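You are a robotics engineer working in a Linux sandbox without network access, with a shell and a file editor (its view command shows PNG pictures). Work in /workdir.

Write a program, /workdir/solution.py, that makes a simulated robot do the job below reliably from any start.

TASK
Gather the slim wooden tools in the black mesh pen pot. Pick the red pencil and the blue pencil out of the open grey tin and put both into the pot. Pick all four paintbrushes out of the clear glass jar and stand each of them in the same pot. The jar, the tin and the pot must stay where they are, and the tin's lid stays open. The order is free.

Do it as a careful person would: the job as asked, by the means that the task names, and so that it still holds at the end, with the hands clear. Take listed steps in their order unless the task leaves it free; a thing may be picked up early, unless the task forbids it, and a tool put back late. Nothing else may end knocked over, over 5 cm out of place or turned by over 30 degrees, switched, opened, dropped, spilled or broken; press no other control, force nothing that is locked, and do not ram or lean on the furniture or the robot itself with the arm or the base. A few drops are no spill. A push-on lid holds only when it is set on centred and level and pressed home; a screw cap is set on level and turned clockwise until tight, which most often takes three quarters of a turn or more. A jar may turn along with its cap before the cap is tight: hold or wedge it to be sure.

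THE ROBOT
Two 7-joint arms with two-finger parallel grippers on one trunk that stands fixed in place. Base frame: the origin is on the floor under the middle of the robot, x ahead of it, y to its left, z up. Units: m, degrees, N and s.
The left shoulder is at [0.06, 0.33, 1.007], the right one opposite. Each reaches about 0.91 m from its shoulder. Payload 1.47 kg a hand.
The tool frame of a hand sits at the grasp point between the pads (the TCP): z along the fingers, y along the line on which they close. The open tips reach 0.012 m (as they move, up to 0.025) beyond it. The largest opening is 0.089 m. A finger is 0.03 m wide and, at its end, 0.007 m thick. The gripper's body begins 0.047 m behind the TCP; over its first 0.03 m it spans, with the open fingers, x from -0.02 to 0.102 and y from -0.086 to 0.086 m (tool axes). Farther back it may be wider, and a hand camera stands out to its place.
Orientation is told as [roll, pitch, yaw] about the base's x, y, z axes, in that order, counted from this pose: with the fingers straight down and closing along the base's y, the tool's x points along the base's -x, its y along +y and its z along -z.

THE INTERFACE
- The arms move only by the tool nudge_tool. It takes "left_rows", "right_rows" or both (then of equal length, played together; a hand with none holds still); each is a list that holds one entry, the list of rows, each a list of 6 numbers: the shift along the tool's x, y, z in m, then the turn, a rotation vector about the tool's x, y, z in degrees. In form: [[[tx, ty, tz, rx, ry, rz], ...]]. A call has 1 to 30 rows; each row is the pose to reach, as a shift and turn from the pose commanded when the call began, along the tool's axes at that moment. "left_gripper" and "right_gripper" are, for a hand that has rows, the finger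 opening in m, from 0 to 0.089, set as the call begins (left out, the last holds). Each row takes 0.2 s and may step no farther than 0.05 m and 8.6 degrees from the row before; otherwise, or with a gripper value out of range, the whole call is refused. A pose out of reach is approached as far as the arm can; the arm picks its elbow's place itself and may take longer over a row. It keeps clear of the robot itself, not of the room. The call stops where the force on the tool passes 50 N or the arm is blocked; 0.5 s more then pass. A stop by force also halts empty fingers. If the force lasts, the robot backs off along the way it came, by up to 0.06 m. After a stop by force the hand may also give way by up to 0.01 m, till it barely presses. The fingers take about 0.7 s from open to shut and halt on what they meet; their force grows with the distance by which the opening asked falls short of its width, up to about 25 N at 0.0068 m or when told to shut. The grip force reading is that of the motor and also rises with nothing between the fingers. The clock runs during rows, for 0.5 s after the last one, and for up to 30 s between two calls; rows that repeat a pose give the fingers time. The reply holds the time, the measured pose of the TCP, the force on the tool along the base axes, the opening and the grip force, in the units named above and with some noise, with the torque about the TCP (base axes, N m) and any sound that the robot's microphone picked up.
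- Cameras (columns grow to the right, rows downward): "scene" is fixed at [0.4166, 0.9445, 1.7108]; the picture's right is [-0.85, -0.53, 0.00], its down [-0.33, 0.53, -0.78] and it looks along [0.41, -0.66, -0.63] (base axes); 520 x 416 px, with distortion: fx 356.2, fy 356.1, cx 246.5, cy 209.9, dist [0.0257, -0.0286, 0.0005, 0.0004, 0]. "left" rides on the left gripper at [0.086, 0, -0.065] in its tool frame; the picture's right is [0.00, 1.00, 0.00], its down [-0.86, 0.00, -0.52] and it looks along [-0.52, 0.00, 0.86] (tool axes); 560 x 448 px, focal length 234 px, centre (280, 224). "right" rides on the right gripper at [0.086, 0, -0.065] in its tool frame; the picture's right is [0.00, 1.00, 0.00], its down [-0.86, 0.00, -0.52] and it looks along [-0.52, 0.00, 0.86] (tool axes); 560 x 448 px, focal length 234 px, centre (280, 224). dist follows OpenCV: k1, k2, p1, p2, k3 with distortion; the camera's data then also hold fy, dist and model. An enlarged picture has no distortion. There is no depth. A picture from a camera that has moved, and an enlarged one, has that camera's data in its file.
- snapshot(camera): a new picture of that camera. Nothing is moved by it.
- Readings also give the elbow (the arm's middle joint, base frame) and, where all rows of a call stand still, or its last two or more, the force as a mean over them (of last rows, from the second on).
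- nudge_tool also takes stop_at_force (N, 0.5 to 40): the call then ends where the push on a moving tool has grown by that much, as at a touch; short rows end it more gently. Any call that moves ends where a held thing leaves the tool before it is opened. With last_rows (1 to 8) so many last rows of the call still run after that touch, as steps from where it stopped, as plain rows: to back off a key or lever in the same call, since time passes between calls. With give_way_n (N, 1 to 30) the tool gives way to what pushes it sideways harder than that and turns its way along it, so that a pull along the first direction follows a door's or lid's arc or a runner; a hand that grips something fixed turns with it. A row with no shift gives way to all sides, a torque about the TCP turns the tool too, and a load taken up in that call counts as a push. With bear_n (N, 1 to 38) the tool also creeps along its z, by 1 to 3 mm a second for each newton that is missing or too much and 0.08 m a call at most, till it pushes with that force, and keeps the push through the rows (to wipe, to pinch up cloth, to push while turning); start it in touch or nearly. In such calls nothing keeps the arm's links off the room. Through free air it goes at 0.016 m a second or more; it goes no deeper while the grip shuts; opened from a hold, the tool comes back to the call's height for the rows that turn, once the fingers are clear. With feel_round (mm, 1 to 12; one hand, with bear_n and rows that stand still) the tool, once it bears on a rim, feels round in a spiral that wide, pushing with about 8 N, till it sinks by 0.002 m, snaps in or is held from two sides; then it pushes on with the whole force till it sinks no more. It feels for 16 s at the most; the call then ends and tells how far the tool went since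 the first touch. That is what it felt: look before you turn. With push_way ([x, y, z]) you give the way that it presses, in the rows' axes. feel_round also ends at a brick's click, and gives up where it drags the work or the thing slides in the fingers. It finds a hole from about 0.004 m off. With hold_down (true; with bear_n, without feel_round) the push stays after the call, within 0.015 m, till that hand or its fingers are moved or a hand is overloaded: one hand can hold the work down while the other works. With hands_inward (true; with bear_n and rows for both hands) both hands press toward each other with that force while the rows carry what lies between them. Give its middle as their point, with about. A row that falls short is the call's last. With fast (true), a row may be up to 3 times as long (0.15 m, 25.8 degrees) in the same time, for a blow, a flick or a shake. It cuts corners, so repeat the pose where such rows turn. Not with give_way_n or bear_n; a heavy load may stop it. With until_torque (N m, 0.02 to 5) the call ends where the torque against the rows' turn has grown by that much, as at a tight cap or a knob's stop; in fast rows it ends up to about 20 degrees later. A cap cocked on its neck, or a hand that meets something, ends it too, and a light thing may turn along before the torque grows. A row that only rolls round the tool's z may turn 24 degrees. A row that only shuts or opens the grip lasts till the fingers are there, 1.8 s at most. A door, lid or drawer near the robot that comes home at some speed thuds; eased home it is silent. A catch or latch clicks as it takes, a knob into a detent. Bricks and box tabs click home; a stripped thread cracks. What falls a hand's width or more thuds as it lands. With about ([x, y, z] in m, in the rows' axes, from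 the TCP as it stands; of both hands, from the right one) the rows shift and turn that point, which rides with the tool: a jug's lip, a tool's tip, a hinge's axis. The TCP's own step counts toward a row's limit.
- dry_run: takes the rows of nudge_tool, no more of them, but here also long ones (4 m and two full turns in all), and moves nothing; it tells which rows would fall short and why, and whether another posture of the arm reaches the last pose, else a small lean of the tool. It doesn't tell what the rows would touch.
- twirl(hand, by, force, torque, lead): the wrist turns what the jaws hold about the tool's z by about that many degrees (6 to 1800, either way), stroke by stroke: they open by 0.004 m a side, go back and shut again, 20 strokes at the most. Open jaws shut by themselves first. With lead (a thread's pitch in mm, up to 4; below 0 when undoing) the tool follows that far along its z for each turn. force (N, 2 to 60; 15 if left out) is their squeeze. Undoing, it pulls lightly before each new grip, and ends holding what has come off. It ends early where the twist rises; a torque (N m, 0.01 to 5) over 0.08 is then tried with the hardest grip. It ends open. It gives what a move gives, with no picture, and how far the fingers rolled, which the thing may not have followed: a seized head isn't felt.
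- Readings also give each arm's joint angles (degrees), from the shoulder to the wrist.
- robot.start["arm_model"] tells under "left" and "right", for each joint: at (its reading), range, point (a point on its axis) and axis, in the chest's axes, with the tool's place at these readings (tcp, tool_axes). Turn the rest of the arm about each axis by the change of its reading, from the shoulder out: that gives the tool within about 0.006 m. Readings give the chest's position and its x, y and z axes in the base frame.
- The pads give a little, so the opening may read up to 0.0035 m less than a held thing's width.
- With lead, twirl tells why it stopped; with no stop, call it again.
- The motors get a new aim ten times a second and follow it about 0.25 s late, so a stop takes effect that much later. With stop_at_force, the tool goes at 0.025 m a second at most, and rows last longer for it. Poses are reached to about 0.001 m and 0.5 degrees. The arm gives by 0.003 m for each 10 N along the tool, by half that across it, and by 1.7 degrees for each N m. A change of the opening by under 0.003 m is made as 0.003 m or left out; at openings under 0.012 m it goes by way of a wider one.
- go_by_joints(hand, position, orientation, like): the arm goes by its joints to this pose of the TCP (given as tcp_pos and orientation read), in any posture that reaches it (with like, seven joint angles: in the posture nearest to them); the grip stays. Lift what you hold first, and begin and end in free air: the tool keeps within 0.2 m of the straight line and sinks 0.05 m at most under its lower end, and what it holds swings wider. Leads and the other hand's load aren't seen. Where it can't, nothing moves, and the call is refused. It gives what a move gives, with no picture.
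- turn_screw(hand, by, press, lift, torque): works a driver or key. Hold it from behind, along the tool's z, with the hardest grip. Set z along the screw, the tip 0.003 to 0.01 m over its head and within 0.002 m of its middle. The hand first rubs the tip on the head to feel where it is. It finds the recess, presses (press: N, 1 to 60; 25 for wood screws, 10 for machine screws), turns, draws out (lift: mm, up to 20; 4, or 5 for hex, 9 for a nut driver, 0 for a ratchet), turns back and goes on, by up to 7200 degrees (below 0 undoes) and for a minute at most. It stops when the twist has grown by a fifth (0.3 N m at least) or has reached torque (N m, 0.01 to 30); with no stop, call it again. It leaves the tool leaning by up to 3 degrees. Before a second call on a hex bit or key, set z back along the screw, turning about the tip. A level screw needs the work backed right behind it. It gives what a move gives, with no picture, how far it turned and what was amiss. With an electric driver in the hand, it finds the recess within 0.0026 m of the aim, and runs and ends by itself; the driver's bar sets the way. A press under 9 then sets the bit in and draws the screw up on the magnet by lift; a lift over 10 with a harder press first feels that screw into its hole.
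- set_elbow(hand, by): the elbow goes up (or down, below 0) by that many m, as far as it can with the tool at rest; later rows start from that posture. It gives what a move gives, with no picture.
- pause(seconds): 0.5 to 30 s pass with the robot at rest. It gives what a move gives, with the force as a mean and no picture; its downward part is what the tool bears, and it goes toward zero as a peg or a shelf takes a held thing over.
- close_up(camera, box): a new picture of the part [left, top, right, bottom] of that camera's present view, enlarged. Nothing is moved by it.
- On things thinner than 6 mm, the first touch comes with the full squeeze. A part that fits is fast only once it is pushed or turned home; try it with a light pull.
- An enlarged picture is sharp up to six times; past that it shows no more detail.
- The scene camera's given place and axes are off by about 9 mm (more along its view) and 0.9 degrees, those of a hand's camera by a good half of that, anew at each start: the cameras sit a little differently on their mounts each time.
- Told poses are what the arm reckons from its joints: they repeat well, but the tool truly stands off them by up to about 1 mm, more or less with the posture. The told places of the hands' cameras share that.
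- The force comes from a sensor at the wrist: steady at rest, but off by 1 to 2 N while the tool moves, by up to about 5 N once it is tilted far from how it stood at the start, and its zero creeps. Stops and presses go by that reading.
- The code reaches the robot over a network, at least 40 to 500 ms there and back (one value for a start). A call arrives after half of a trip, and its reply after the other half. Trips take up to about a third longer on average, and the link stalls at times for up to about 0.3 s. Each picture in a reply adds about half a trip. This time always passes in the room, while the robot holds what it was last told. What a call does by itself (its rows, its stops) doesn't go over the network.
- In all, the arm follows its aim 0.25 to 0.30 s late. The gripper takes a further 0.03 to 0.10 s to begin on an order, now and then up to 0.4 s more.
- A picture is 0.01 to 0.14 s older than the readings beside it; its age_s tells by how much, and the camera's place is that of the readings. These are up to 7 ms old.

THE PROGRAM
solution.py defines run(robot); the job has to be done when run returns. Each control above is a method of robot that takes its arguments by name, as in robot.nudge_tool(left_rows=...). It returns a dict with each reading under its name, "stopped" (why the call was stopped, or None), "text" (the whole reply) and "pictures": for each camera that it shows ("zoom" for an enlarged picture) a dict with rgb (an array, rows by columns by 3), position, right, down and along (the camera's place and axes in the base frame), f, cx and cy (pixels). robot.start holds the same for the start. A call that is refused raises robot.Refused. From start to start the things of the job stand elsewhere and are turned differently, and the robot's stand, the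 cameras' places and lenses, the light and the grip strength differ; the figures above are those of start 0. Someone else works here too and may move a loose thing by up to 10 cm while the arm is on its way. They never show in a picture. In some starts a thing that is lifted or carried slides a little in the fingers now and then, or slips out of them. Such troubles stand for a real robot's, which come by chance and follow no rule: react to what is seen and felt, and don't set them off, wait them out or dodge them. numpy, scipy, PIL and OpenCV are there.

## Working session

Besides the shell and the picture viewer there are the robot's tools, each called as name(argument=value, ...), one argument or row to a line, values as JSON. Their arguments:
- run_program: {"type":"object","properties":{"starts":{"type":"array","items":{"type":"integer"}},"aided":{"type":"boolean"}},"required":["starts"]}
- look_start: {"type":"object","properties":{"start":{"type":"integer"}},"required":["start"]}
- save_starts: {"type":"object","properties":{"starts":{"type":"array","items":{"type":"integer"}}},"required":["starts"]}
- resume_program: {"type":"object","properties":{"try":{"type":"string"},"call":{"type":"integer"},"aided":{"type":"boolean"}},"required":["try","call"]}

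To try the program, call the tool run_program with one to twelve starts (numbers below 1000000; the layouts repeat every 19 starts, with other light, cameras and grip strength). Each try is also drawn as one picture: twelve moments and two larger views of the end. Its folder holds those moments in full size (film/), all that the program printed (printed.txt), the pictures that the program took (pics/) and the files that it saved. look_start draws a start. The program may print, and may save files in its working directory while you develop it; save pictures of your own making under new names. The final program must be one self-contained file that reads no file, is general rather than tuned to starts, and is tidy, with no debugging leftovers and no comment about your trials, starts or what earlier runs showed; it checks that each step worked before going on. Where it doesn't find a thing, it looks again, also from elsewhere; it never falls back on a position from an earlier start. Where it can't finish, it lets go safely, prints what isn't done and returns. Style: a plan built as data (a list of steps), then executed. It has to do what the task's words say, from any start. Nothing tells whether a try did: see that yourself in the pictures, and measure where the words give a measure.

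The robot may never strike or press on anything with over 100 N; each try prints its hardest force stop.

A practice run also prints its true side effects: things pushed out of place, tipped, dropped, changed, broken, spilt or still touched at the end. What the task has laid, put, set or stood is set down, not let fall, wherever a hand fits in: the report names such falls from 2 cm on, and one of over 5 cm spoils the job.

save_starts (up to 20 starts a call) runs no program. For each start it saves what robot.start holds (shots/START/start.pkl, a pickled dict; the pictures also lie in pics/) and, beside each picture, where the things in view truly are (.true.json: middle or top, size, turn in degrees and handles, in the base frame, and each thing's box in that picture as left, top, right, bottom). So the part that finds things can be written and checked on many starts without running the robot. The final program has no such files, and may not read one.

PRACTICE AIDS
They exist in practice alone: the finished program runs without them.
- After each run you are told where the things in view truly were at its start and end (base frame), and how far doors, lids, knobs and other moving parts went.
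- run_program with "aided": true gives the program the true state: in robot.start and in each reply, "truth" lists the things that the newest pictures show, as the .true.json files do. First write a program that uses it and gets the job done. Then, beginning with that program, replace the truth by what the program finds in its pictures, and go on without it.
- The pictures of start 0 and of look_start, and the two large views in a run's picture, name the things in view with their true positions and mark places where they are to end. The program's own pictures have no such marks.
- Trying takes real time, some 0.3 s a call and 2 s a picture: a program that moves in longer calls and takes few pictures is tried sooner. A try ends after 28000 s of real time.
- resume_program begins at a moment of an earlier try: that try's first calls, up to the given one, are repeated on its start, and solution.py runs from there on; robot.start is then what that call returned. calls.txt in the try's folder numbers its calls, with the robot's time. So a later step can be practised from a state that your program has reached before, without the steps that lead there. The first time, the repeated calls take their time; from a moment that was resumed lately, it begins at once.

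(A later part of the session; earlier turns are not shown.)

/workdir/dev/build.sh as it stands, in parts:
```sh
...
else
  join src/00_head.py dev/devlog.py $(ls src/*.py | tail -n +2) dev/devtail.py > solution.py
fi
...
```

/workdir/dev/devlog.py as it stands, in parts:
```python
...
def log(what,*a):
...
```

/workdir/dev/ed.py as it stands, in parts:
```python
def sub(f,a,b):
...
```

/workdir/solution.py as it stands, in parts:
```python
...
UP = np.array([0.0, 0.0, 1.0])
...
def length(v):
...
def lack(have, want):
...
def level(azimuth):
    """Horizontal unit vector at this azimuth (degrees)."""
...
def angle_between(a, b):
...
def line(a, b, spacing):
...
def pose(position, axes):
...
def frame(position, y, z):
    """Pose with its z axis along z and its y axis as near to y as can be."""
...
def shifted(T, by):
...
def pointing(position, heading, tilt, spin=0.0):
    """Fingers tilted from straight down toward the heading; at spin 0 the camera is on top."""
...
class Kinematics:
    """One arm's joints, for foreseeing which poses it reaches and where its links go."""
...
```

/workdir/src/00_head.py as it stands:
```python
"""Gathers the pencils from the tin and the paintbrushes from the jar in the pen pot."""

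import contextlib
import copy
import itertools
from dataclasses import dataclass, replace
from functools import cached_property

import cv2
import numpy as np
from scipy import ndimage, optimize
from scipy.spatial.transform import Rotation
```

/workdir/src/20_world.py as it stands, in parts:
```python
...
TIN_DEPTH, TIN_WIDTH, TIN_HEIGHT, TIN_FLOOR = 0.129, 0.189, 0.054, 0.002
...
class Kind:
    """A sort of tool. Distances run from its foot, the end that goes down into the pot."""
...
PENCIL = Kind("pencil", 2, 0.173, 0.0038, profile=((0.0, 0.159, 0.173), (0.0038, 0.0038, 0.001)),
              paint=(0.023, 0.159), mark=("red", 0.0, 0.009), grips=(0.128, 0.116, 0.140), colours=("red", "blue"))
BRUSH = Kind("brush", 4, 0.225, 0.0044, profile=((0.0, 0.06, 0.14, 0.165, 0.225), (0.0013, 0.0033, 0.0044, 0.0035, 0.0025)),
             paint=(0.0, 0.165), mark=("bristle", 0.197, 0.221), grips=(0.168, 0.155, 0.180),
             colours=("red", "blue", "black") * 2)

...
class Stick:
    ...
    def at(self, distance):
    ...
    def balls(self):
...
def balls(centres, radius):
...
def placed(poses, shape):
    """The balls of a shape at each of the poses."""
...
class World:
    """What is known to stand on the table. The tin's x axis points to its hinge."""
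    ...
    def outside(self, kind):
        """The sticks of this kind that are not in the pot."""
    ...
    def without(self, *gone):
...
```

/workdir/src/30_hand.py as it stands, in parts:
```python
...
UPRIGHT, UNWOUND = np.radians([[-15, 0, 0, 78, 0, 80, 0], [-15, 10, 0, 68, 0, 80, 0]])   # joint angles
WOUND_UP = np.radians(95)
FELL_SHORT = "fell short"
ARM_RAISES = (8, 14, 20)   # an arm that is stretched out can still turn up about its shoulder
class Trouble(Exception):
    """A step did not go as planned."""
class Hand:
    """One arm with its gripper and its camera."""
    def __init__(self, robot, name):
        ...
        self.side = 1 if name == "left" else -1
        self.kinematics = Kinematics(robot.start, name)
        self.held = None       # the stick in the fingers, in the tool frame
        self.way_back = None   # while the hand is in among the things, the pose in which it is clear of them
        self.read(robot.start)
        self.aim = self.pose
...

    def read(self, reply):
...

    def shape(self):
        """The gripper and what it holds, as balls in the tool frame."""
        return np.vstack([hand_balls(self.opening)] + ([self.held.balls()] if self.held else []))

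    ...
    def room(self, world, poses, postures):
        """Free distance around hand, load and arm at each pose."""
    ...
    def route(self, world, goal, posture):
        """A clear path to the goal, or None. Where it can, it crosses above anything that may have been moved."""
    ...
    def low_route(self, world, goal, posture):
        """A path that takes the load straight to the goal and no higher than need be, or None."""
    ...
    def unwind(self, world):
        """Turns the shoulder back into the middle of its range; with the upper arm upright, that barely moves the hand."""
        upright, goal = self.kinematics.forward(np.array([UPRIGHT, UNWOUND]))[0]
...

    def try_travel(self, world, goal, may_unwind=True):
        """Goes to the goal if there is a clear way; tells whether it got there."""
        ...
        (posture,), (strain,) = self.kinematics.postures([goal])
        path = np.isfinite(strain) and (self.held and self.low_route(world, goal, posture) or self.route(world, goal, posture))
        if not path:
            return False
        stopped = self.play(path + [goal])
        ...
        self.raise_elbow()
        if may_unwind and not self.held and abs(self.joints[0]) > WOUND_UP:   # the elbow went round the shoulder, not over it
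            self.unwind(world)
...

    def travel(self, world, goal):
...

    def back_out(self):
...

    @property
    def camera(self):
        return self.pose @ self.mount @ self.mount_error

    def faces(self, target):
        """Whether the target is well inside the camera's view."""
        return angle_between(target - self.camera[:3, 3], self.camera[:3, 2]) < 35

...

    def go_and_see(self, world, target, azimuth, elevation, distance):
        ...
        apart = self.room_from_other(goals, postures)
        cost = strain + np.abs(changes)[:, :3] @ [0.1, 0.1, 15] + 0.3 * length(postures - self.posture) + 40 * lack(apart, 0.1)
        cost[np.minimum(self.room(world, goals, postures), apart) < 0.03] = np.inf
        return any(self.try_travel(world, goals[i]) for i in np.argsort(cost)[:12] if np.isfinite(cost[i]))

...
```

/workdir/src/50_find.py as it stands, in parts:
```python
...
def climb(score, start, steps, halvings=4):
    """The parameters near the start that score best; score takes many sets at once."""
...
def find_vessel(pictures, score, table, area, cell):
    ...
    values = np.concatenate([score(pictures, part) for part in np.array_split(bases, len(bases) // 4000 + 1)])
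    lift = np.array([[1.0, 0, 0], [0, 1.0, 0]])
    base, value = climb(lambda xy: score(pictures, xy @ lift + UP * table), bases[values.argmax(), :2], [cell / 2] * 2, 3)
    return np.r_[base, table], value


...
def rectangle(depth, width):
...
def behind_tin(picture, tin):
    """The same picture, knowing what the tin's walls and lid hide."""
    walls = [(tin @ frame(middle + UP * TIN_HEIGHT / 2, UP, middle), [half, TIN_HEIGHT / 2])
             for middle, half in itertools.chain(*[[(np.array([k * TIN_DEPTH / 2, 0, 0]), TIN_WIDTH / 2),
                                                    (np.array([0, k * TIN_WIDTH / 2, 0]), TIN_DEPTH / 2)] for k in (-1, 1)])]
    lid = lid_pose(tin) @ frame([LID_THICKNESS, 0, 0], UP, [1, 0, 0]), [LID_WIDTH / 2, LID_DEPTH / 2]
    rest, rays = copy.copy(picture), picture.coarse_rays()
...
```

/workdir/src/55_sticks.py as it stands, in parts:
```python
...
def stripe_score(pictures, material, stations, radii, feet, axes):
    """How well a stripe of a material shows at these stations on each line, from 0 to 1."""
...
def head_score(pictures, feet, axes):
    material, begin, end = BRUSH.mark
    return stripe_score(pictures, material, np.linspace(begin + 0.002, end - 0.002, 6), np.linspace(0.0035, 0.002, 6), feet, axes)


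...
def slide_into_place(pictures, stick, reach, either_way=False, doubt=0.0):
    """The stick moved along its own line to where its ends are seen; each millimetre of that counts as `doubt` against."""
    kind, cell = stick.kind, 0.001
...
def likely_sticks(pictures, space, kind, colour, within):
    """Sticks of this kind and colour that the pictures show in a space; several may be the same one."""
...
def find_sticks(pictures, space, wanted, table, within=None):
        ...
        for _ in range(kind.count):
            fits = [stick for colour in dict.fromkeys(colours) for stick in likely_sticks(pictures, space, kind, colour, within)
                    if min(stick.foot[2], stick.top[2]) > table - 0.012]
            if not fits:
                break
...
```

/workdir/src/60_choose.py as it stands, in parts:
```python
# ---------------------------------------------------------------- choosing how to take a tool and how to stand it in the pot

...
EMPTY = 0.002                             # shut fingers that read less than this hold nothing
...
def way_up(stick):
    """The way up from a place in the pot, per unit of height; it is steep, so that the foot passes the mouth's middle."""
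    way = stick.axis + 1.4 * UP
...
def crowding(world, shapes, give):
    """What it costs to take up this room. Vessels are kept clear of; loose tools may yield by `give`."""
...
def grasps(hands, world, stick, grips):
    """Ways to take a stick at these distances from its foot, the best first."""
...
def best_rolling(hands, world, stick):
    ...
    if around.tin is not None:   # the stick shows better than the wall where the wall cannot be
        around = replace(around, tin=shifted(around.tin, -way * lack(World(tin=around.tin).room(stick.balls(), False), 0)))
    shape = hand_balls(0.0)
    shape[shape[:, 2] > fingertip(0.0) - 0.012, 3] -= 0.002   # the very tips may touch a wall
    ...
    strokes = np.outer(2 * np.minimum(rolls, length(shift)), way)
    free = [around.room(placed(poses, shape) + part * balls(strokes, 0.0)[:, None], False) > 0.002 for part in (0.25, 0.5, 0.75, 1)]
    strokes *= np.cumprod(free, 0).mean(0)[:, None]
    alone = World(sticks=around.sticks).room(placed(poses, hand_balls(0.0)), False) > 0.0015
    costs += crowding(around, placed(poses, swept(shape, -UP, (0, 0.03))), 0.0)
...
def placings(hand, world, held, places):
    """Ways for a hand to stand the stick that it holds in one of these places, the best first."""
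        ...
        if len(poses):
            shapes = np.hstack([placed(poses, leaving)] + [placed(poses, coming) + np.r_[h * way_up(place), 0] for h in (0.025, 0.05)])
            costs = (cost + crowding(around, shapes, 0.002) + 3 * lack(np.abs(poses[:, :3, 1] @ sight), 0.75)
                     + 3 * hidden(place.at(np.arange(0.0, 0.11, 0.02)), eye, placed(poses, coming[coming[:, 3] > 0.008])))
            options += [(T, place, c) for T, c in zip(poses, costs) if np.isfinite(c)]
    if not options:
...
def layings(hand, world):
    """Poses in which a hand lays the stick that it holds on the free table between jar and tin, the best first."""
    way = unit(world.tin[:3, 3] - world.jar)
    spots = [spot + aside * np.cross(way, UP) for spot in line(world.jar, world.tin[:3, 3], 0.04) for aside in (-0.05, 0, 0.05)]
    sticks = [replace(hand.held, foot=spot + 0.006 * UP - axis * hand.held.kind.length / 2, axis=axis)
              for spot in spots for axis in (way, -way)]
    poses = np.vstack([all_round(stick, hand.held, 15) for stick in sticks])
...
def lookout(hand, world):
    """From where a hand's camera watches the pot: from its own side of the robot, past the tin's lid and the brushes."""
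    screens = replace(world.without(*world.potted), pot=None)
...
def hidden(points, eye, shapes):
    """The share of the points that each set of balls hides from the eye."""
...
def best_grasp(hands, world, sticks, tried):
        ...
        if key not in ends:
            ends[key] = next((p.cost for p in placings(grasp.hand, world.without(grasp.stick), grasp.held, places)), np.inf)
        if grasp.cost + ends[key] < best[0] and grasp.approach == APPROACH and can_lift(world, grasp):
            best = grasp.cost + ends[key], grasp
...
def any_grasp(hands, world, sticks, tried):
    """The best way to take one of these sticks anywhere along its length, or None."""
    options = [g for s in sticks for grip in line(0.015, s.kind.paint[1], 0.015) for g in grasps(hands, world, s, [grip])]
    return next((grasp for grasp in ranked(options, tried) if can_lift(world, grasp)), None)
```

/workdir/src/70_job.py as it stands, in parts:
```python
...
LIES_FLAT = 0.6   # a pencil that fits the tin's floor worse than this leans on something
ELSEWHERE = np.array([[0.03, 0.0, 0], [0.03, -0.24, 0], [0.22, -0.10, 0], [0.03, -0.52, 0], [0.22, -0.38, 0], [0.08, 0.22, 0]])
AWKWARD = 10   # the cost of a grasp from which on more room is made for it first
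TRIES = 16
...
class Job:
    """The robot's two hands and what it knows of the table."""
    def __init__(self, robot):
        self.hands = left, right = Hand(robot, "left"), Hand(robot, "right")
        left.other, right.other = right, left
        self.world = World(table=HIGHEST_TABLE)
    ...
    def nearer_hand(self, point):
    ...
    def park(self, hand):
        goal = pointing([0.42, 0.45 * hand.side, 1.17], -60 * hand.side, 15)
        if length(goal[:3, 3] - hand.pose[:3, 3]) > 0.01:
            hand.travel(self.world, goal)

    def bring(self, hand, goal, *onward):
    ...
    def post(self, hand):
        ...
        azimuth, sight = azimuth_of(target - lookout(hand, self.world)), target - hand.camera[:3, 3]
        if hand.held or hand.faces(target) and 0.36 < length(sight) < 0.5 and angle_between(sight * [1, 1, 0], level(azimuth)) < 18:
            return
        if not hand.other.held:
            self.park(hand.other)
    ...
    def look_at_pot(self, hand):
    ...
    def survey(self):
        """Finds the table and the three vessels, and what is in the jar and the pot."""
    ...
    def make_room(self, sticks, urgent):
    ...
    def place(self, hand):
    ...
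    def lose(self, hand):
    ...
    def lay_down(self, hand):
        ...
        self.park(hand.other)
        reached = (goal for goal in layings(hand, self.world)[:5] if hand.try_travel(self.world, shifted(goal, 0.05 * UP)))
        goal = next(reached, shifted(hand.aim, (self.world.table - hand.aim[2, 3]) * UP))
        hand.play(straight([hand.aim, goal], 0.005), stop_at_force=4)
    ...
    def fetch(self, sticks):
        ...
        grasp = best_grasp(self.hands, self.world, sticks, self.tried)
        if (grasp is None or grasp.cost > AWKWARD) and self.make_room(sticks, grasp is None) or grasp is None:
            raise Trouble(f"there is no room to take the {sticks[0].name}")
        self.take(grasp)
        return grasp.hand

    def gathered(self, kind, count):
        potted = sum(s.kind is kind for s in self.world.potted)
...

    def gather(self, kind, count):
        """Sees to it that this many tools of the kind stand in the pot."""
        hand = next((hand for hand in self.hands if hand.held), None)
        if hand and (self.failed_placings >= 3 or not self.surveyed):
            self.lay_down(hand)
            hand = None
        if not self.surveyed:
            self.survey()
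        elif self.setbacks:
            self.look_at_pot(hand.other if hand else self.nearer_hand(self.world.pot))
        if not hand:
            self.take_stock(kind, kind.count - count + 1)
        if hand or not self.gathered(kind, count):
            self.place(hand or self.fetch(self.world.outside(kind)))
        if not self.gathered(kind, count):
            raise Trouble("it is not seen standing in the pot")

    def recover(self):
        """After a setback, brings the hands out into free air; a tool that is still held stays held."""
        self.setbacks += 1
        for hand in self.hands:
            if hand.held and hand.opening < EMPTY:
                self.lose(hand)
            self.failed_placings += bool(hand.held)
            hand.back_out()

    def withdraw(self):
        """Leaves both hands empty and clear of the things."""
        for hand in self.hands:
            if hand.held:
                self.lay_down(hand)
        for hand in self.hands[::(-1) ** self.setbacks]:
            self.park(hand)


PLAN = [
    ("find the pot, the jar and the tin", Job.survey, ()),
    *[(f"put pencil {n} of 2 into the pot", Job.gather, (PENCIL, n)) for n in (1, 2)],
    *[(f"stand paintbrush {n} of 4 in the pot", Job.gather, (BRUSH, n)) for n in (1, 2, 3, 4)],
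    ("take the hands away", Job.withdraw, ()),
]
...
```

```bash
cd /workdir && python3 - <<'E'
exec(open('dev/ed.py').read())
sub('20_world.py','''BRUSH = Kind("brush", 4, 0.225, 0.0044, profile=((0.0, 0.06, 0.14, 0.165, 0.225), (0.0013, 0.0033, 0.0044, 0.0035, 0.0025)),
''','''BRUSH = Kind("brush", 4, 0.225, 0.0044,
             profile=((0.0, 0.06, 0.14, 0.165, 0.225), (0.0013, 0.0033, 0.0044, 0.0035, 0.0025)),
''')
sub('30_hand.py','''"""Turns the shoulder back into the middle of its range; with the upper arm upright, that barely moves the hand."""''','''"""Turns the shoulder back into the middle of its range, with the upper arm upright so that the hand stays."""''')
sub('30_hand.py','''        path = np.isfinite(strain) and (self.held and self.low_route(world, goal, posture) or self.route(world, goal, posture))
        if not path:
''','''        if not np.isfinite(strain):
            return False
        path = (self.held and self.low_route(world, goal, posture)) or self.route(world, goal, posture)
        if not path:
''')
sub('30_hand.py','''abs(self.joints[0]) > WOUND_UP:   # the elbow went round the shoulder, not over it''','''abs(self.joints[0]) > WOUND_UP:''')
sub('30_hand.py','''WOUND_UP = np.radians(95)
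''','''WOUND_UP = np.radians(95)   # the first joint gets this far if the elbow goes round the shoulder, not over it
''')
sub('30_hand.py','''        cost = strain + np.abs(changes)[:, :3] @ [0.1, 0.1, 15] + 0.3 * length(postures - self.posture) + 40 * lack(apart, 0.1)
''','''        cost = (strain + np.abs(changes)[:, :3] @ [0.1, 0.1, 15] + 0.3 * length(postures - self.posture)
                + 40 * lack(apart, 0.1))
''')
sub('50_find.py','''    lift = np.array([[1.0, 0, 0], [0, 1.0, 0]])
    base, value = climb(lambda xy: score(pictures, xy @ lift + UP * table), bases[values.argmax(), :2], [cell / 2] * 2, 3)
''','''    rough = bases[values.argmax(), :2]
    base, value = climb(lambda xy: score(pictures, xy @ np.eye(2, 3) + UP * table), rough, [cell / 2] * 2, 3)
''')
sub('50_find.py','''    walls = [(tin @ frame(middle + UP * TIN_HEIGHT / 2, UP, middle), [half, TIN_HEIGHT / 2])
             for middle, half in itertools.chain(*[[(np.array([k * TIN_DEPTH / 2, 0, 0]), TIN_WIDTH / 2),
                                                    (np.array([0, k * TIN_WIDTH / 2, 0]), TIN_DEPTH / 2)] for k in (-1, 1)])]
''','''    corners = rectangle(TIN_DEPTH, TIN_WIDTH)
    walls = [(tin @ frame((a + b + UP * TIN_HEIGHT) / 2, UP, a + b), [length(b - a) / 2, TIN_HEIGHT / 2])
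             for a, b in zip(corners, corners[1:])]
''')
sub('55_sticks.py','''    return stripe_score(pictures, material, np.linspace(begin + 0.002, end - 0.002, 6), np.linspace(0.0035, 0.002, 6), feet, axes)
''','''    stations = np.linspace(begin + 0.002, end - 0.002, 6)
    return stripe_score(pictures, material, stations, np.linspace(0.0035, 0.002, 6), feet, axes)
''')
sub('55_sticks.py','''"""The stick moved along its own line to where its ends are seen; each millimetre of that counts as `doubt` against."""''','''"""The stick moved along its own line to where its ends are seen; each millimetre of that costs `doubt`."""''')
sub('55_sticks.py','''            fits = [stick for colour in dict.fromkeys(colours) for stick in likely_sticks(pictures, space, kind, colour, within)
''','''            fits = [stick for colour in dict.fromkeys(colours)
                    for stick in likely_sticks(pictures, space, kind, colour, within)
''')
sub('60_choose.py','''choosing how to take a tool and how to stand it in the pot''','''choosing grasps and places''')
sub('60_choose.py','''"""The way up from a place in the pot, per unit of height; it is steep, so that the foot passes the mouth's middle."""''','''"""The way up from a place in the pot, per unit of height; steep, so that the foot passes the mouth's middle."""''')
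sub('60_choose.py','''        around = replace(around, tin=shifted(around.tin, -way * lack(World(tin=around.tin).room(stick.balls(), False), 0)))
''','''        overlap = lack(World(tin=around.tin).room(stick.balls(), False), 0)
        around = replace(around, tin=shifted(around.tin, -way * overlap))
''')
sub('60_choose.py','''    free = [around.room(placed(poses, shape) + part * balls(strokes, 0.0)[:, None], False) > 0.002 for part in (0.25, 0.5, 0.75, 1)]
''','''    free = [around.room(placed(poses, shape) + part * balls(strokes, 0.0)[:, None], False) > 0.002
            for part in (0.25, 0.5, 0.75, 1)]
''')
sub('60_choose.py','''            shapes = np.hstack([placed(poses, leaving)] + [placed(poses, coming) + np.r_[h * way_up(place), 0] for h in (0.025, 0.05)])
            costs = (cost + crowding(around, shapes, 0.002) + 3 * lack(np.abs(poses[:, :3, 1] @ sight), 0.75)
                     + 3 * hidden(place.at(np.arange(0.0, 0.11, 0.02)), eye, placed(poses, coming[coming[:, 3] > 0.008])))
''','''            above = [placed(poses, coming) + np.r_[height * way_up(place), 0] for height in (0.025, 0.05)]
            unseen = hidden(place.at(np.arange(0.0, 0.11, 0.02)), eye, placed(poses, coming[coming[:, 3] > 0.008]))
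            costs = (cost + crowding(around, np.hstack([placed(poses, leaving)] + above), 0.002)
                     + 3 * lack(np.abs(poses[:, :3, 1] @ sight), 0.75) + 3 * unseen)
''')
sub('60_choose.py','''    spots = [spot + aside * np.cross(way, UP) for spot in line(world.jar, world.tin[:3, 3], 0.04) for aside in (-0.05, 0, 0.05)]
''','''    spots = [spot + aside * np.cross(way, UP)
             for spot in line(world.jar, world.tin[:3, 3], 0.04) for aside in (-0.05, 0, 0.05)]
''')
sub('60_choose.py','''"""From where a hand's camera watches the pot: from its own side of the robot, past the tin's lid and the brushes."""''','''"""From where a hand's camera watches the pot: from its own side, past the tin's lid and the jar's brushes."""''')
sub('60_choose.py','''            ends[key] = next((p.cost for p in placings(grasp.hand, world.without(grasp.stick), grasp.held, places)), np.inf)
''','''            ways = placings(grasp.hand, world.without(grasp.stick), grasp.held, places)
            ends[key] = next((placing.cost for placing in ways), np.inf)
''')
sub('60_choose.py','''    options = [g for s in sticks for grip in line(0.015, s.kind.paint[1], 0.015) for g in grasps(hands, world, s, [grip])]
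''','''    options = [grasp for stick in sticks for grip in line(0.015, stick.kind.paint[1], 0.015)
               for grasp in grasps(hands, world, stick, [grip])]
''')
sub('70_job.py','''ELSEWHERE = np.array([[0.03, 0.0, 0], [0.03, -0.24, 0], [0.22, -0.10, 0], [0.03, -0.52, 0], [0.22, -0.38, 0], [0.08, 0.22, 0]])
''','''ELSEWHERE = np.array([[0.03, 0.0, 0], [0.03, -0.24, 0], [0.22, -0.10, 0],   # where to search, from a tool's vessel:
                      [0.03, -0.52, 0], [0.22, -0.38, 0], [0.08, 0.22, 0]])   # ahead, outward, up
''')
sub('70_job.py','''        if hand.held or hand.faces(target) and 0.36 < length(sight) < 0.5 and angle_between(sight * [1, 1, 0], level(azimuth)) < 18:
            return
''','''        in_line = hand.faces(target) and angle_between(sight * [1, 1, 0], level(azimuth)) < 18
        if hand.held or (in_line and 0.36 < length(sight) < 0.5):
            return
''')
sub('70_job.py','''        reached = (goal for goal in layings(hand, self.world)[:5] if hand.try_travel(self.world, shifted(goal, 0.05 * UP)))
''','''        goals = layings(hand, self.world)[:5]
        reached = (goal for goal in goals if hand.try_travel(self.world, shifted(goal, 0.05 * UP)))
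''')
sub('70_job.py','''        if (grasp is None or grasp.cost > AWKWARD) and self.make_room(sticks, grasp is None) or grasp is None:
            raise Trouble(f"there is no room to take the {sticks[0].name}")
''','''        made_room = (grasp is None or grasp.cost > AWKWARD) and self.make_room(sticks, grasp is None)
        if made_room or grasp is None:
            raise Trouble(f"there is no room to take the {sticks[0].name}")
''')
s=open('src/70_job.py').read()
a=s.index('    def gathered(self')
s=s[:a]+'''    def gather(self, kind, count):
        """Sees to it that this many tools of the kind stand in the pot."""
        hand = next((hand for hand in self.hands if hand.held), None)
        if hand and (self.failed_placings >= 3 or not self.surveyed):
            self.lay_down(hand)
            hand = None
        if not self.surveyed:
            self.survey()
        elif self.setbacks:
            self.look_at_pot(hand.other if hand else self.nearer_hand(self.world.pot))
        if not hand:
            self.take_stock(kind, kind.count - count + 1)
        if hand or not self.gathered(kind, count):
            self.place(hand or self.fetch(self.world.outside(kind)))

    def withdraw(self):
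        """Leaves both hands empty and clear of the things."""
        for hand in self.hands:
            if hand.held:
                self.lay_down(hand)
        for hand in self.hands[::(-1) ** self.setbacks]:
            self.park(hand)

    # ---- the checks

    def knows_the_table(self):
        return self.surveyed

    def gathered(self, kind, count):
        potted = sum(s.kind is kind for s in self.world.potted)
        return potted >= count and len(self.world.outside(kind)) <= kind.count - count

    def withdrawn(self):
        return all(hand.parked and not hand.held for hand in self.hands)

    # ---- doing a step

    def recover(self):
        """After a setback, brings the hands out into free air; a tool that is still held stays held."""
        self.setbacks += 1
        for hand in self.hands:
            if hand.held and hand.opening < EMPTY:
                self.lose(hand)
            self.failed_placings += bool(hand.held)
            hand.back_out()

    def attempt(self, step):
        """Tries a step until its check holds; returns why it was given up, if it was."""
        log("step", step.title, self)
        self.setbacks, self.tried = 0, []
        while True:
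            try:
                step.action(self, *step.arguments)
                if step.check(self, *step.arguments):
                    return None
                raise Trouble("its result is not seen")
            except (Trouble, self.robot.Refused, ValueError) as trouble:
                log("TROUBLE", trouble)
                self.recover()
                if self.setbacks >= TRIES:
                    return str(trouble)


@dataclass(frozen=True)
class Step:
    title: str
    action: Callable
    check: Callable
    arguments: tuple = ()


PLAN = [
    Step("find the pot, the jar and the tin", Job.survey, Job.knows_the_table),
    Step("put the first pencil into the pot", Job.gather, Job.gathered, (PENCIL, 1)),
    Step("put the second pencil into the pot", Job.gather, Job.gathered, (PENCIL, 2)),
    Step("stand the first paintbrush in the pot", Job.gather, Job.gathered, (BRUSH, 1)),
    Step("stand the second paintbrush in the pot", Job.gather, Job.gathered, (BRUSH, 2)),
    Step("stand the third paintbrush in the pot", Job.gather, Job.gathered, (BRUSH, 3)),
    Step("stand the fourth paintbrush in the pot", Job.gather, Job.gathered, (BRUSH, 4)),
    Step("take the hands away", Job.withdraw, Job.withdrawn),
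]


def run(robot):
    job = Job(robot)
    outcomes = [(step, job.attempt(step)) for step in PLAN]
    for step, reason in outcomes:
        if reason is not None and not step.check(job, *step.arguments):
            print(f"Not done: {step.title}: {reason}")
'''
open('src/70_job.py','w').write(s)
sub('70_job.py','''        self.hands = left, right = Hand(robot, "left"), Hand(robot, "right")
''','''        self.robot = robot
        self.hands = left, right = Hand(robot, "left"), Hand(robot, "right")
''')
sub('70_job.py','''        goal = pointing([0.42, 0.45 * hand.side, 1.17], -60 * hand.side, 15)
        if length(goal[:3, 3] - hand.pose[:3, 3]) > 0.01:
            hand.travel(self.world, goal)
''','''        if not hand.parked:
            hand.travel(self.world, hand.rest)
''')
sub('30_hand.py','''        self.kinematics = Kinematics(robot.start, name)
''','''        self.kinematics = Kinematics(robot.start, name)
        self.rest = pointing([0.42, 0.45 * self.side, 1.17], -60 * self.side, 15)
''')
sub('30_hand.py','''    def shape(self):
''','''    @property
    def parked(self):
        return length(self.rest[:3, 3] - self.pose[:3, 3]) < 0.01

    def shape(self):
''')
sub('00_head.py','''from dataclasses import''','''from collections.abc import Callable
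from dataclasses import''')
E
dev/build.sh final; python3 dev/unused.py; grep -n "overlap" src/60_choose.py; python3 -c "
import solution as S, numpy as np
c=S.rectangle(S.TIN_DEPTH,S.TIN_WIDTH)
for a,b in zip(c,c[1:]): print(((a+b+S.UP*S.TIN_HEIGHT)/2).round(4), S.length(b-a)/2)
"
```

```text
1945 solution.py
undefined []
long lines []
169:        for overlap in np.arange(0.002, span - 0.004, 0.0015):
170:            rise = (radius - sin * (span - overlap)) / cos   # of the tips' lowest edge over the stick's axis
171:            roll = min(overlap + radius * sin, (rise + radius - 0.001) / max(sin, 0.01))
173:                shift = stick.middle + (rise - low) * UP - (rear + overlap) * way - along * stick.axis
184:        overlap = lack(World(tin=around.tin).room(stick.balls(), False), 0)
185:        around = replace(around, tin=shifted(around.tin, -way * overlap))
[-0.0645  0.      0.027 ] 0.0945
[0.     0.0945 0.027 ] 0.0645
[0.0645 0.     0.027 ] 0.0945
[ 0.     -0.0945  0.027 ] 0.0645
```

run_program(
  starts=[100,101,102,103,104,105,106,107,108,109,110,111],
)

```text
start 100: the program ran to its end; ended at 751 s after 280 calls; force stops 0; side effects: none; picture: runs/031_start100/film.png
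truly, at the start (base frame, m): art brush middle [0.631, -0.23, 0.926], turned -72.0 degrees; pen pot top [0.634, -0.064, 0.804], turned 83.0 degrees; display stand middle [1.235, 0.604, 0.935], turned 95.0 degrees; art brush middle [0.642, -0.224, 0.926], turned -40.0 degrees; art brush middle [0.647, -0.207, 0.926], turned 7.0 degrees; art brush middle [0.64, -0.197, 0.924], turned 4.0 degrees; pencil middle [0.622, 0.27, 0.806], turned -90.0 degrees; pencil middle [0.588, 0.27, 0.806], turned -90.0 degrees; brush jar middle [0.625, -0.21, 0.875], turned -90.0 degrees
truly, at the end (base frame, m): art brush middle [0.665, -0.064, 0.897], turned 8.0 degrees; pen pot top [0.634, -0.064, 0.804], turned 83.0 degrees; display stand middle [1.235, 0.604, 0.935], turned 95.0 degrees; art brush middle [0.663, -0.072, 0.898], turned 3.0 degrees; art brush middle [0.663, -0.081, 0.9], turned 1.0 degrees; art brush middle [0.658, -0.042, 0.9], turned 10.0 degrees; pencil middle [0.65, -0.06, 0.876], turned 11.0 degrees; pencil middle [0.648, -0.052, 0.876], turned 11.0 degrees; cash tin lid middle [0.707, 0.27, 0.924], turned to 105.0 degrees (shut 0.0, open 105.0); brush jar middle [0.625, -0.21, 0.875], turned -90.0 degrees; cash tin middle [0.623, 0.27, 0.829], turned -90.0 degrees
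truly, parts that move: cash tin lid turns from 0 (shut) to 105 (open) degrees: 105 at the start, 105 to 105 on the way, 105 at the end; tag topper punch lever turns from 0 (shut) to 11 (open) degrees: -0 at the start, -0 to -0 on the way, -0 at the end

start 101: the program ran to its end; ended at 860 s after 372 calls; force stops 0; side effects: none; picture: runs/031_start101/film.png
truly, at the start (base frame, m): art brush middle [0.581, -0.28, 0.926], turned -72.0 degrees; pen pot top [0.546, -0.049, 0.804], turned -58.0 degrees; display stand middle [1.203, 0.555, 0.935], turned -90.0 degrees; art brush middle [0.592, -0.274, 0.926], turned -40.0 degrees; art brush middle [0.597, -0.257, 0.926], turned 7.0 degrees; art brush middle [0.59, -0.247, 0.924], turned 4.0 degrees; pencil middle [0.572, 0.22, 0.806], turned -90.0 degrees; pencil middle [0.538, 0.22, 0.806], turned -90.0 degrees; cash tin lid middle [0.656, 0.22, 0.924], turned to 105.0 degrees (shut 0.0, open 105.0); pen pot middle [0.546, -0.049, 0.849], turned -58.0 degrees; cash tin middle [0.572, 0.22, 0.829], turned -90.0 degrees; brush jar middle [0.575, -0.26, 0.875], turned -90.0 degrees
truly, at the end (base frame, m): art brush middle [0.576, -0.055, 0.897], turned -23.0 degrees; pen pot top [0.546, -0.049, 0.804], turned -58.0 degrees; display stand middle [1.203, 0.555, 0.935], turned -90.0 degrees; art brush middle [0.569, -0.071, 0.9], turned -19.0 degrees; art brush middle [0.552, -0.081, 0.901], turned -53.0 degrees; art brush middle [0.578, -0.041, 0.901], turned -22.0 degrees; pencil middle [0.565, -0.044, 0.877], turned -19.0 degrees; pencil middle [0.561, -0.062, 0.878], turned -15.0 degrees; brush jar middle [0.575, -0.26, 0.875], turned -90.0 degrees; cash tin lid middle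 [0.656, 0.22, 0.924], turned to 105.0 degrees (shut 0.0, open 105.0); cash tin middle [0.572, 0.22, 0.829], turned -90.0 degrees
truly, parts that move: cash tin lid turns from 0 (shut) to 105 (open) degrees: 105 at the start, 105 to 105 on the way, 105 at the end; tag topper punch lever turns from 0 (shut) to 11 (open) degrees: -0 at the start, -0 to -0 on the way, -0 at the end

start 102: the program ran to its end; ended at 807 s after 372 calls; force stops 0; side effects: none; picture: runs/031_start102/film.png
truly, at the start (base frame, m): art brush middle [0.581, -0.23, 0.926], turned -72.0 degrees; pen pot top [0.631, -0.065, 0.804], turned -50.0 degrees; display stand middle [1.236, 0.654, 0.935], turned 91.0 degrees; art brush middle [0.592, -0.224, 0.926], turned -40.0 degrees; art brush middle [0.597, -0.207, 0.926], turned 7.0 degrees; art brush middle [0.59, -0.197, 0.924], turned 4.0 degrees; pencil middle [0.572, 0.27, 0.806], turned -90.0 degrees; pencil middle [0.538, 0.27, 0.806], turned -90.0 degrees; cash tin lid middle [0.656, 0.27, 0.924], turned to 105.0 degrees (shut 0.0, open 105.0); brush jar middle [0.575, -0.21, 0.875], turned -90.0 degrees; cash tin middle [0.572, 0.27, 0.829], turned -90.0 degrees
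truly, at the end (base frame, m): art brush middle [0.662, -0.068, 0.897], turned 3.0 degrees; pen pot top [0.631, -0.065, 0.804], turned -50.0 degrees; display stand middle [1.236, 0.654, 0.935], turned 91.0 degrees; art brush middle [0.661, -0.076, 0.898], turned -3.0 degrees; art brush middle [0.658, -0.085, 0.901], turned -3.0 degrees; art brush middle [0.657, -0.045, 0.9], turned 5.0 degrees; pencil middle [0.647, -0.062, 0.876], turned 6.0 degrees; pencil middle [0.646, -0.055, 0.877], turned 6.0 degrees; cash tin lid middle [0.656, 0.27, 0.924], turned to 105.0 degrees (shut 0.0, open 105.0); brush jar middle [0.575, -0.21, 0.875], turned -90.0 degrees; cash tin middle [0.572, 0.27, 0.829], turned -90.0 degrees
truly, parts that move: cash tin lid turns from 0 (shut) to 105 (open) degrees: 105 at the start, 105 to 105 on the way, 105 at the end; tag topper punch lever turns from 0 (shut) to 11 (open) degrees: -0 at the start, -0 to -0 on the way, -0 at the end

start 103: the program ran to its end; ended at 706 s after 303 calls; force stops 0; side effects: none; picture: runs/031_start103/film.png
truly, at the start (base frame, m): art brush middle [0.581, -0.23, 0.926], turned -72.0 degrees; pen pot top [0.699, 0.101, 0.804], turned -95.0 degrees; display stand middle [1.203, 0.605, 0.935], turned -90.0 degrees; art brush middle [0.592, -0.224, 0.926], turned -40.0 degrees; art brush middle [0.597, -0.207, 0.926], turned 7.0 degrees; art brush middle [0.59, -0.197, 0.924], turned 4.0 degrees; pencil middle [0.572, 0.27, 0.806], turned -90.0 degrees; pencil middle [0.538, 0.27, 0.806], turned -90.0 degrees; brush jar middle [0.575, -0.21, 0.875], turned -90.0 degrees; cash tin lid middle [0.656, 0.27, 0.924], turned to 105.0 degrees (shut 0.0, open 105.0); cash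 tin middle [0.572, 0.27, 0.829], turned -90.0 degrees
truly, at the end (base frame, m): art brush middle [0.725, 0.116, 0.896], turned 26.0 degrees; pen pot top [0.699, 0.101, 0.804], turned -95.0 degrees; display stand middle [1.203, 0.605, 0.935], turned -90.0 degrees; art brush middle [0.72, 0.122, 0.897], turned 31.0 degrees; art brush middle [0.716, 0.127, 0.899], turned 40.0 degrees; art brush middle [0.708, 0.133, 0.901], turned 38.0 degrees; pencil middle [0.716, 0.102, 0.877], turned 27.0 degrees; pencil middle [0.72, 0.095, 0.878], turned 28.0 degrees; cash tin lid middle [0.656, 0.27, 0.924], turned to 105.0 degrees (shut 0.0, open 105.0); brush jar middle [0.575, -0.21, 0.875], turned -90.0 degrees; cash tin middle [0.572, 0.27, 0.829], turned -90.0 degrees
truly, parts that move: cash tin lid turns from 0 (shut) to 105 (open) degrees: 105 at the start, 105 to 105 on the way, 105 at the end; tag topper punch lever turns from 0 (shut) to 11 (open) degrees: -0 at the start, -0 to -0 on the way, -0 at the end

start 104: the program ran to its end; ended at 776 s after 316 calls; force stops 0; side effects: none; picture: runs/031_start104/film.png
truly, at the start (base frame, m): art brush middle [0.681, -0.23, 0.926], turned -72.0 degrees; pen pot top [0.575, -0.178, 0.804], turned -169.0 degrees; display stand middle [1.334, 0.611, 0.935], turned -94.0 degrees; art brush middle [0.692, -0.224, 0.926], turned -40.0 degrees; art brush middle [0.697, -0.207, 0.926], turned 7.0 degrees; art brush middle [0.69, -0.196, 0.924], turned 4.0 degrees; pencil middle [0.672, 0.27, 0.806], turned -90.0 degrees; pencil middle [0.638, 0.27, 0.806], turned -90.0 degrees; pen pot middle [0.575, -0.178, 0.849], turned -169.0 degrees; brush jar middle [0.675, -0.21, 0.875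], turned -90.0 degrees
truly, at the end (base frame, m): art brush middle [0.594, -0.157, 0.897], turned 27.0 degrees; pen pot top [0.569, -0.178, 0.804], turned -170.0 degrees; display stand middle [1.334, 0.611, 0.935], turned -94.0 degrees; art brush middle [0.587, -0.151, 0.899], turned 29.0 degrees; art brush middle [0.581, -0.146, 0.901], turned 34.0 degrees; art brush middle [0.602, -0.178, 0.902], turned 31.0 degrees; pencil middle [0.584, -0.17, 0.876], turned 25.0 degrees; pencil middle [0.587, -0.177, 0.876], turned 25.0 degrees
truly, parts that move: cash tin lid turns from 0 (shut) to 105 (open) degrees: 105 at the start, 105 to 105 on the way, 105 at the end; tag topper punch lever turns from 0 (shut) to 11 (open) degrees: -0 at the start, -0 to -0 on the way, -0 at the end

start 105: the program ran to its end; ended at 703 s after 304 calls; force stops 0; side effects: none; picture: runs/031_start105/film.png
truly, at the start (base frame, m): art brush middle [0.631, -0.23, 0.926], turned -72.0 degrees; pen pot top [0.747, 0.133, 0.804], turned 175.0 degrees; display stand middle [1.251, 0.586, 0.935], turned -109.0 degrees; art brush middle [0.642, -0.224, 0.926], turned -40.0 degrees; art brush middle [0.647, -0.207, 0.926], turned 7.0 degrees; art brush middle [0.64, -0.197, 0.924], turned 4.0 degrees; pencil middle [0.622, 0.27, 0.806], turned -90.0 degrees; pencil middle [0.588, 0.27, 0.806], turned -90.0 degrees; brush jar middle [0.625, -0.21, 0.875], turned -90.0 degrees; cash tin lid middle [0.706, 0.27, 0.924], turned to 105.0 degrees (shut 0.0, open 105.0)
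truly, at the end (base frame, m): art brush middle [0.767, 0.157, 0.899], turned 26.0 degrees; pen pot top [0.747, 0.133, 0.804], turned 175.0 degrees; display stand middle [1.251, 0.586, 0.935], turned -109.0 degrees; art brush middle [0.78, 0.128, 0.9], turned 22.0 degrees; art brush middle [0.763, 0.162, 0.9], turned 32.0 degrees; art brush middle [0.772, 0.15, 0.898], turned 23.0 degrees; pencil middle [0.762, 0.137, 0.876], turned 22.0 degrees; pencil middle [0.766, 0.13, 0.877], turned 22.0 degrees; cash tin lid middle [0.706, 0.27, 0.924], turned to 105.0 degrees (shut 0.0, open 105.0); brush jar middle [0.625, -0.21, 0.875], turned -90.0 degrees; cash tin middle [0.622, 0.27, 0.829], turned -90.0 degrees
truly, parts that move: cash tin lid turns from 0 (shut) to 105 (open) degrees: 105 at the start, 105 to 105 on the way, 105 at the end; tag topper punch lever turns from 0 (shut) to 11 (open) degrees: -0 at the start, -0 to -0 on the way, -0 at the end

start 106: the program ran to its end; ended at 623 s after 275 calls; force stops 0; side effects: none; picture: runs/031_start106/film.png
truly, at the start (base frame, m): art brush middle [0.581, -0.23, 0.926], turned -72.0 degrees; pen pot top [0.547, 0.039, 0.804], turned -68.0 degrees; display stand middle [1.169, 0.624, 0.935], turned 92.0 degrees; art brush middle [0.592, -0.224, 0.926], turned -40.0 degrees; art brush middle [0.597, -0.207, 0.926], turned 7.0 degrees; art brush middle [0.59, -0.197, 0.924], turned 4.0 degrees; pencil middle [0.572, 0.27, 0.806], turned -90.0 degrees; pencil middle [0.538, 0.27, 0.806], turned -90.0 degrees; pen pot middle [0.547, 0.039, 0.849], turned -68.0 degrees; cash tin lid middle [0.656, 0.27, 0.924], turned to 105.0 degrees (shut 0.0, open 105.0)
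truly, at the end (base frame, m): art brush middle [0.58, 0.045, 0.898], turned 28.0 degrees; pen pot top [0.55, 0.038, 0.804], turned -66.0 degrees; display stand middle [1.169, 0.624, 0.935], turned 92.0 degrees; art brush middle [0.573, 0.047, 0.901], turned 28.0 degrees; art brush middle [0.569, 0.065, 0.9], turned 25.0 degrees; art brush middle [0.582, 0.036, 0.9], turned 23.0 degrees; pencil middle [0.564, 0.046, 0.875], turned 26.0 degrees; pencil middle [0.561, 0.053, 0.877], turned 24.0 degrees; cash tin lid middle [0.656, 0.27, 0.924], turned to 105.0 degrees (shut 0.0, open 105.0); brush jar middle [0.575, -0.21, 0.875], turned -90.0 degrees; cash tin middle [0.573, 0.27, 0.829], turned -90.0 degrees
truly, parts that move: cash tin lid turns from 0 (shut) to 105 (open) degrees: 105 at the start, 105 to 105 on the way, 105 at the end; tag topper punch lever turns from 0 (shut) to 11 (open) degrees: -0 at the start, -0 to -0 on the way, -0 at the end

start 107: the program ran to its end; ended at 608 s after 272 calls; force stops 0; side effects: none; picture: runs/031_start107/film.png
truly, at the start (base frame, m): art brush middle [0.631, -0.23, 0.926], turned -72.0 degrees; pen pot top [0.696, -0.087, 0.804], turned 100.0 degrees; display stand middle [1.253, 0.605, 0.935], turned -90.0 degrees; art brush middle [0.642, -0.224, 0.926], turned -40.0 degrees; art brush middle [0.647, -0.207, 0.926], turned 7.0 degrees; art brush middle [0.64, -0.197, 0.924], turned 4.0 degrees; pencil middle [0.622, 0.27, 0.806], turned -90.0 degrees; pencil middle [0.588, 0.27, 0.806], turned -90.0 degrees; cash tin lid middle [0.706, 0.27, 0.924], turned to 105.0 degrees (shut 0.0, open 105.0); brush jar middle [0.625, -0.21, 0.875], turned -90.0 degrees
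truly, at the end (base frame, m): art brush middle [0.703, -0.117, 0.898], turned -63.0 degrees; pen pot top [0.696, -0.087, 0.804], turned 100.0 degrees; display stand middle [1.253, 0.605, 0.935], turned -90.0 degrees; art brush middle [0.721, -0.106, 0.898], turned -58.0 degrees; art brush middle [0.727, -0.1, 0.9], turned -55.0 degrees; art brush middle [0.695, -0.119, 0.9], turned -66.0 degrees; pencil middle [0.702, -0.102, 0.876], turned -59.0 degrees; pencil middle [0.709, -0.099, 0.876], turned -59.0 degrees; cash tin lid middle [0.706, 0.27, 0.924], turned to 105.0 degrees (shut 0.0, open 105.0); brush jar middle [0.625, -0.21, 0.875], turned -90.0 degrees; cash tin middle [0.623, 0.27, 0.829], turned -90.0 degrees
truly, parts that move: cash tin lid turns from 0 (shut) to 105 (open) degrees: 105 at the start, 105 to 105 on the way, 105 at the end; tag topper punch lever turns from 0 (shut) to 11 (open) degrees: -0 at the start, -0 to -0 on the way, -0 at the end

start 108: the program ran to its end; ended at 692 s after 292 calls; force stops 0; side effects: none; picture: runs/031_start108/film.png
truly, at the start (base frame, m): art brush middle [0.631, -0.28, 0.926], turned -72.0 degrees; pen pot top [0.547, -0.095, 0.804], turned -77.0 degrees; display stand middle [1.253, 0.555, 0.935], turned -90.0 degrees; art brush middle [0.642, -0.274, 0.926], turned -40.0 degrees; art brush middle [0.647, -0.257, 0.926], turned 7.0 degrees; art brush middle [0.64, -0.246, 0.924], turned 4.0 degrees; pencil middle [0.622, 0.22, 0.806], turned -90.0 degrees; pencil middle [0.588, 0.22, 0.806], turned -90.0 degrees; pen pot middle [0.547, -0.095, 0.849], turned -77.0 degrees; brush jar middle [0.625, -0.26, 0.875], turned -90.0 degrees
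truly, at the end (base frame, m): art brush middle [0.568, -0.118, 0.897], turned -60.0 degrees; pen pot top [0.547, -0.095, 0.804], turned -77.0 degrees; display stand middle [1.253, 0.555, 0.935], turned -90.0 degrees; art brush middle [0.543, -0.126, 0.899], turned -73.0 degrees; art brush middle [0.573, -0.112, 0.899], turned -51.0 degrees; art brush middle [0.579, -0.105, 0.9], turned -51.0 degrees; pencil middle [0.55, -0.078, 0.876], turned 67.0 degrees; pencil middle [0.549, -0.116, 0.878], turned -46.0 degrees; brush jar middle [0.625, -0.26, 0.875], turned -90.0 degrees; cash tin lid middle [0.706, 0.22, 0.924], turned to 105.0 degrees (shut 0.0, open 105.0)
truly, parts that move: cash tin lid turns from 0 (shut) to 105 (open) degrees: 105 at the start, 105 to 105 on the way, 105 at the end; tag topper punch lever turns from 0 (shut) to 11 (open) degrees: -0 at the start, -0 to -0 on the way, -0 at the end

start 109: the program ran to its end; ended at 705 s after 278 calls; force stops 0; side effects: none; picture: runs/031_start109/film.png
truly, at the start (base frame, m): art brush middle [0.681, -0.18, 0.926], turned -72.0 degrees; pen pot top [0.741, 0.126, 0.804], turned 138.0 degrees; display stand middle [1.309, 0.63, 0.935], turned -86.0 degrees; art brush middle [0.692, -0.174, 0.926], turned -40.0 degrees; art brush middle [0.697, -0.157, 0.926], turned 7.0 degrees; art brush middle [0.69, -0.147, 0.924], turned 4.0 degrees; pencil middle [0.672, 0.32, 0.806], turned -90.0 degrees; pencil middle [0.638, 0.32, 0.806], turned -90.0 degrees
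truly, at the end (base frame, m): art brush middle [0.767, 0.145, 0.899], turned 12.0 degrees; pen pot top [0.741, 0.126, 0.804], turned 139.0 degrees; display stand middle [1.309, 0.63, 0.935], turned -86.0 degrees; art brush middle [0.743, 0.157, 0.899], turned 61.0 degrees; art brush middle [0.77, 0.11, 0.903], turned -4.0 degrees; art brush middle [0.768, 0.103, 0.905], turned -10.0 degrees; pencil middle [0.756, 0.133, 0.876], turned 16.0 degrees; pencil middle [0.763, 0.12, 0.879], turned 32.0 degrees; cash tin lid middle [0.756, 0.32, 0.924], turned to 105.0 degrees (shut 0.0, open 105.0)
truly, parts that move: cash tin lid turns from 0 (shut) to 105 (open) degrees: 105 at the start, 105 to 105 on the way, 105 at the end; tag topper punch lever turns from 0 (shut) to 11 (open) degrees: -0 at the start, -0 to -0 on the way, -0 at the end

start 110: the program ran to its end; ended at 643 s after 272 calls; force stops 0; side effects: none; picture: runs/031_start110/film.png
truly, at the start (base frame, m): art brush middle [0.631, -0.23, 0.926], turned -72.0 degrees; pen pot top [0.628, 0.108, 0.804], turned 155.0 degrees; display stand middle [1.253, 0.605, 0.935], turned -90.0 degrees; art brush middle [0.642, -0.224, 0.926], turned -40.0 degrees; art brush middle [0.647, -0.207, 0.926], turned 7.0 degrees; art brush middle [0.64, -0.197, 0.924], turned 4.0 degrees; pencil middle [0.622, 0.27, 0.806], turned -90.0 degrees; pencil middle [0.588, 0.27, 0.806], turned -90.0 degrees; brush jar middle [0.625, -0.21, 0.875], turned -90.0 degrees; pen pot middle [0.628, 0.108, 0.849], turned 155.0 degrees
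truly, at the end (base frame, m): art brush middle [0.652, 0.128, 0.897], turned 24.0 degrees; pen pot top [0.628, 0.108, 0.804], turned 155.0 degrees; display stand middle [1.253, 0.605, 0.935], turned -90.0 degrees; art brush middle [0.646, 0.134, 0.899], turned 27.0 degrees; art brush middle [0.654, 0.113, 0.901], turned 33.0 degrees; art brush middle [0.64, 0.14, 0.902], turned 31.0 degrees; pencil middle [0.642, 0.115, 0.876], turned 23.0 degrees; pencil middle [0.65, 0.103, 0.878], turned 32.0 degrees; cash tin lid middle [0.706, 0.27, 0.924], turned to 105.0 degrees (shut 0.0, open 105.0); brush jar middle [0.625, -0.21, 0.875], turned -90.0 degrees; cash tin middle [0.622, 0.27, 0.829], turned -90.0 degrees
truly, parts that move: cash tin lid turns from 0 (shut) to 105 (open) degrees: 105 at the start, 105 to 105 on the way, 105 at the end; tag topper punch lever turns from 0 (shut) to 11 (open) degrees: -0 at the start, -0 to -0 on the way, -0 at the end

start 111: the program ran to its end; ended at 628 s after 267 calls; force stops 0; side effects: none; picture: runs/031_start111/film.png
truly, at the start (base frame, m): art brush middle [0.581, -0.18, 0.926], turned -72.0 degrees; pen pot top [0.524, -0.017, 0.804], turned -73.0 degrees; display stand middle [1.167, 0.635, 0.935], turned 89.0 degrees; art brush middle [0.592, -0.174, 0.926], turned -40.0 degrees; art brush middle [0.597, -0.157, 0.926], turned 7.0 degrees; art brush middle [0.59, -0.147, 0.924], turned 4.0 degrees; pencil middle [0.572, 0.32, 0.806], turned -90.0 degrees; pencil middle [0.538, 0.32, 0.806], turned -90.0 degrees; brush jar middle [0.575, -0.16, 0.875], turned -90.0 degrees; pen pot middle [0.524, -0.017, 0.849], turned -73.0 degrees; cash tin lid middle [0.656, 0.32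, 0.924], turned to 105.0 degrees (shut 0.0, open 105.0); cash tin middle [0.572, 0.32, 0.829], turned -90.0 degrees
truly, at the end (base frame, m): art brush middle [0.551, 0.0, 0.898], turned 11.0 degrees; pen pot top [0.524, -0.017, 0.804], turned -73.0 degrees; display stand middle [1.167, 0.635, 0.935], turned 89.0 degrees; art brush middle [0.554, -0.021, 0.898], turned 7.0 degrees; art brush middle [0.546, 0.007, 0.9], turned 17.0 degrees; art brush middle [0.554, -0.029, 0.9], turned 2.0 degrees; pencil middle [0.539, -0.01, 0.876], turned 11.0 degrees; pencil middle [0.54, -0.017, 0.876], turned 11.0 degrees; cash tin lid middle [0.656, 0.32, 0.924], turned to 105.0 degrees (shut 0.0, open 105.0); cash tin middle [0.572, 0.32, 0.829], turned -90.0 degrees
truly, parts that move: cash tin lid turns from 0 (shut) to 105 (open) degrees: 105 at the start, 105 to 105 on the way, 105 at the end; tag topper punch lever turns from 0 (shut) to 11 (open) degrees: -0 at the start, -0 to -0 on the way, -0 at the end
```

```bash
cd /workdir; cp solution.py dev/sol_031_final.py; wc -c runs/031_*/printed.txt; ls runs/031_start101; head -8 runs/031_start101/calls.txt | cut -c1-250; for d in runs/031_*; do echo $d $(grep -ci 'left the\|slip' $d/calls.txt); done; cut -c1-400 runs/031_start101/calls.txt | sed -E 's/^[0-9]+ *//' | grep -iE 'stop' | head
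```

```text
0 runs/031_start100/printed.txt
0 runs/031_start101/printed.txt
0 runs/031_start102/printed.txt
0 runs/031_start103/printed.txt
0 runs/031_start104/printed.txt
0 runs/031_start105/printed.txt
0 runs/031_start106/printed.txt
0 runs/031_start107/printed.txt
0 runs/031_start108/printed.txt
0 runs/031_start109/printed.txt
0 runs/031_start110/printed.txt
0 runs/031_start111/printed.txt
0 total
calls.txt
film
film.png
pics
printed.txt
solution.py
1 4.2 s nudge_tool
2 5.4 s set_elbow
3 7.4 s nudge_tool
4 7.5 s snapshot
5 10.2 s nudge_tool
6 10.3 s snapshot
7 13.8 s nudge_tool
8 14.0 s snapshot
runs/031_start100 0
runs/031_start101 0
runs/031_start102 0
runs/031_start103 0
runs/031_start104 0
runs/031_start105 0
runs/031_start106 0
runs/031_start107 0
runs/031_start108 0
runs/031_start109 0
runs/031_start110 0
runs/031_start111 0
```

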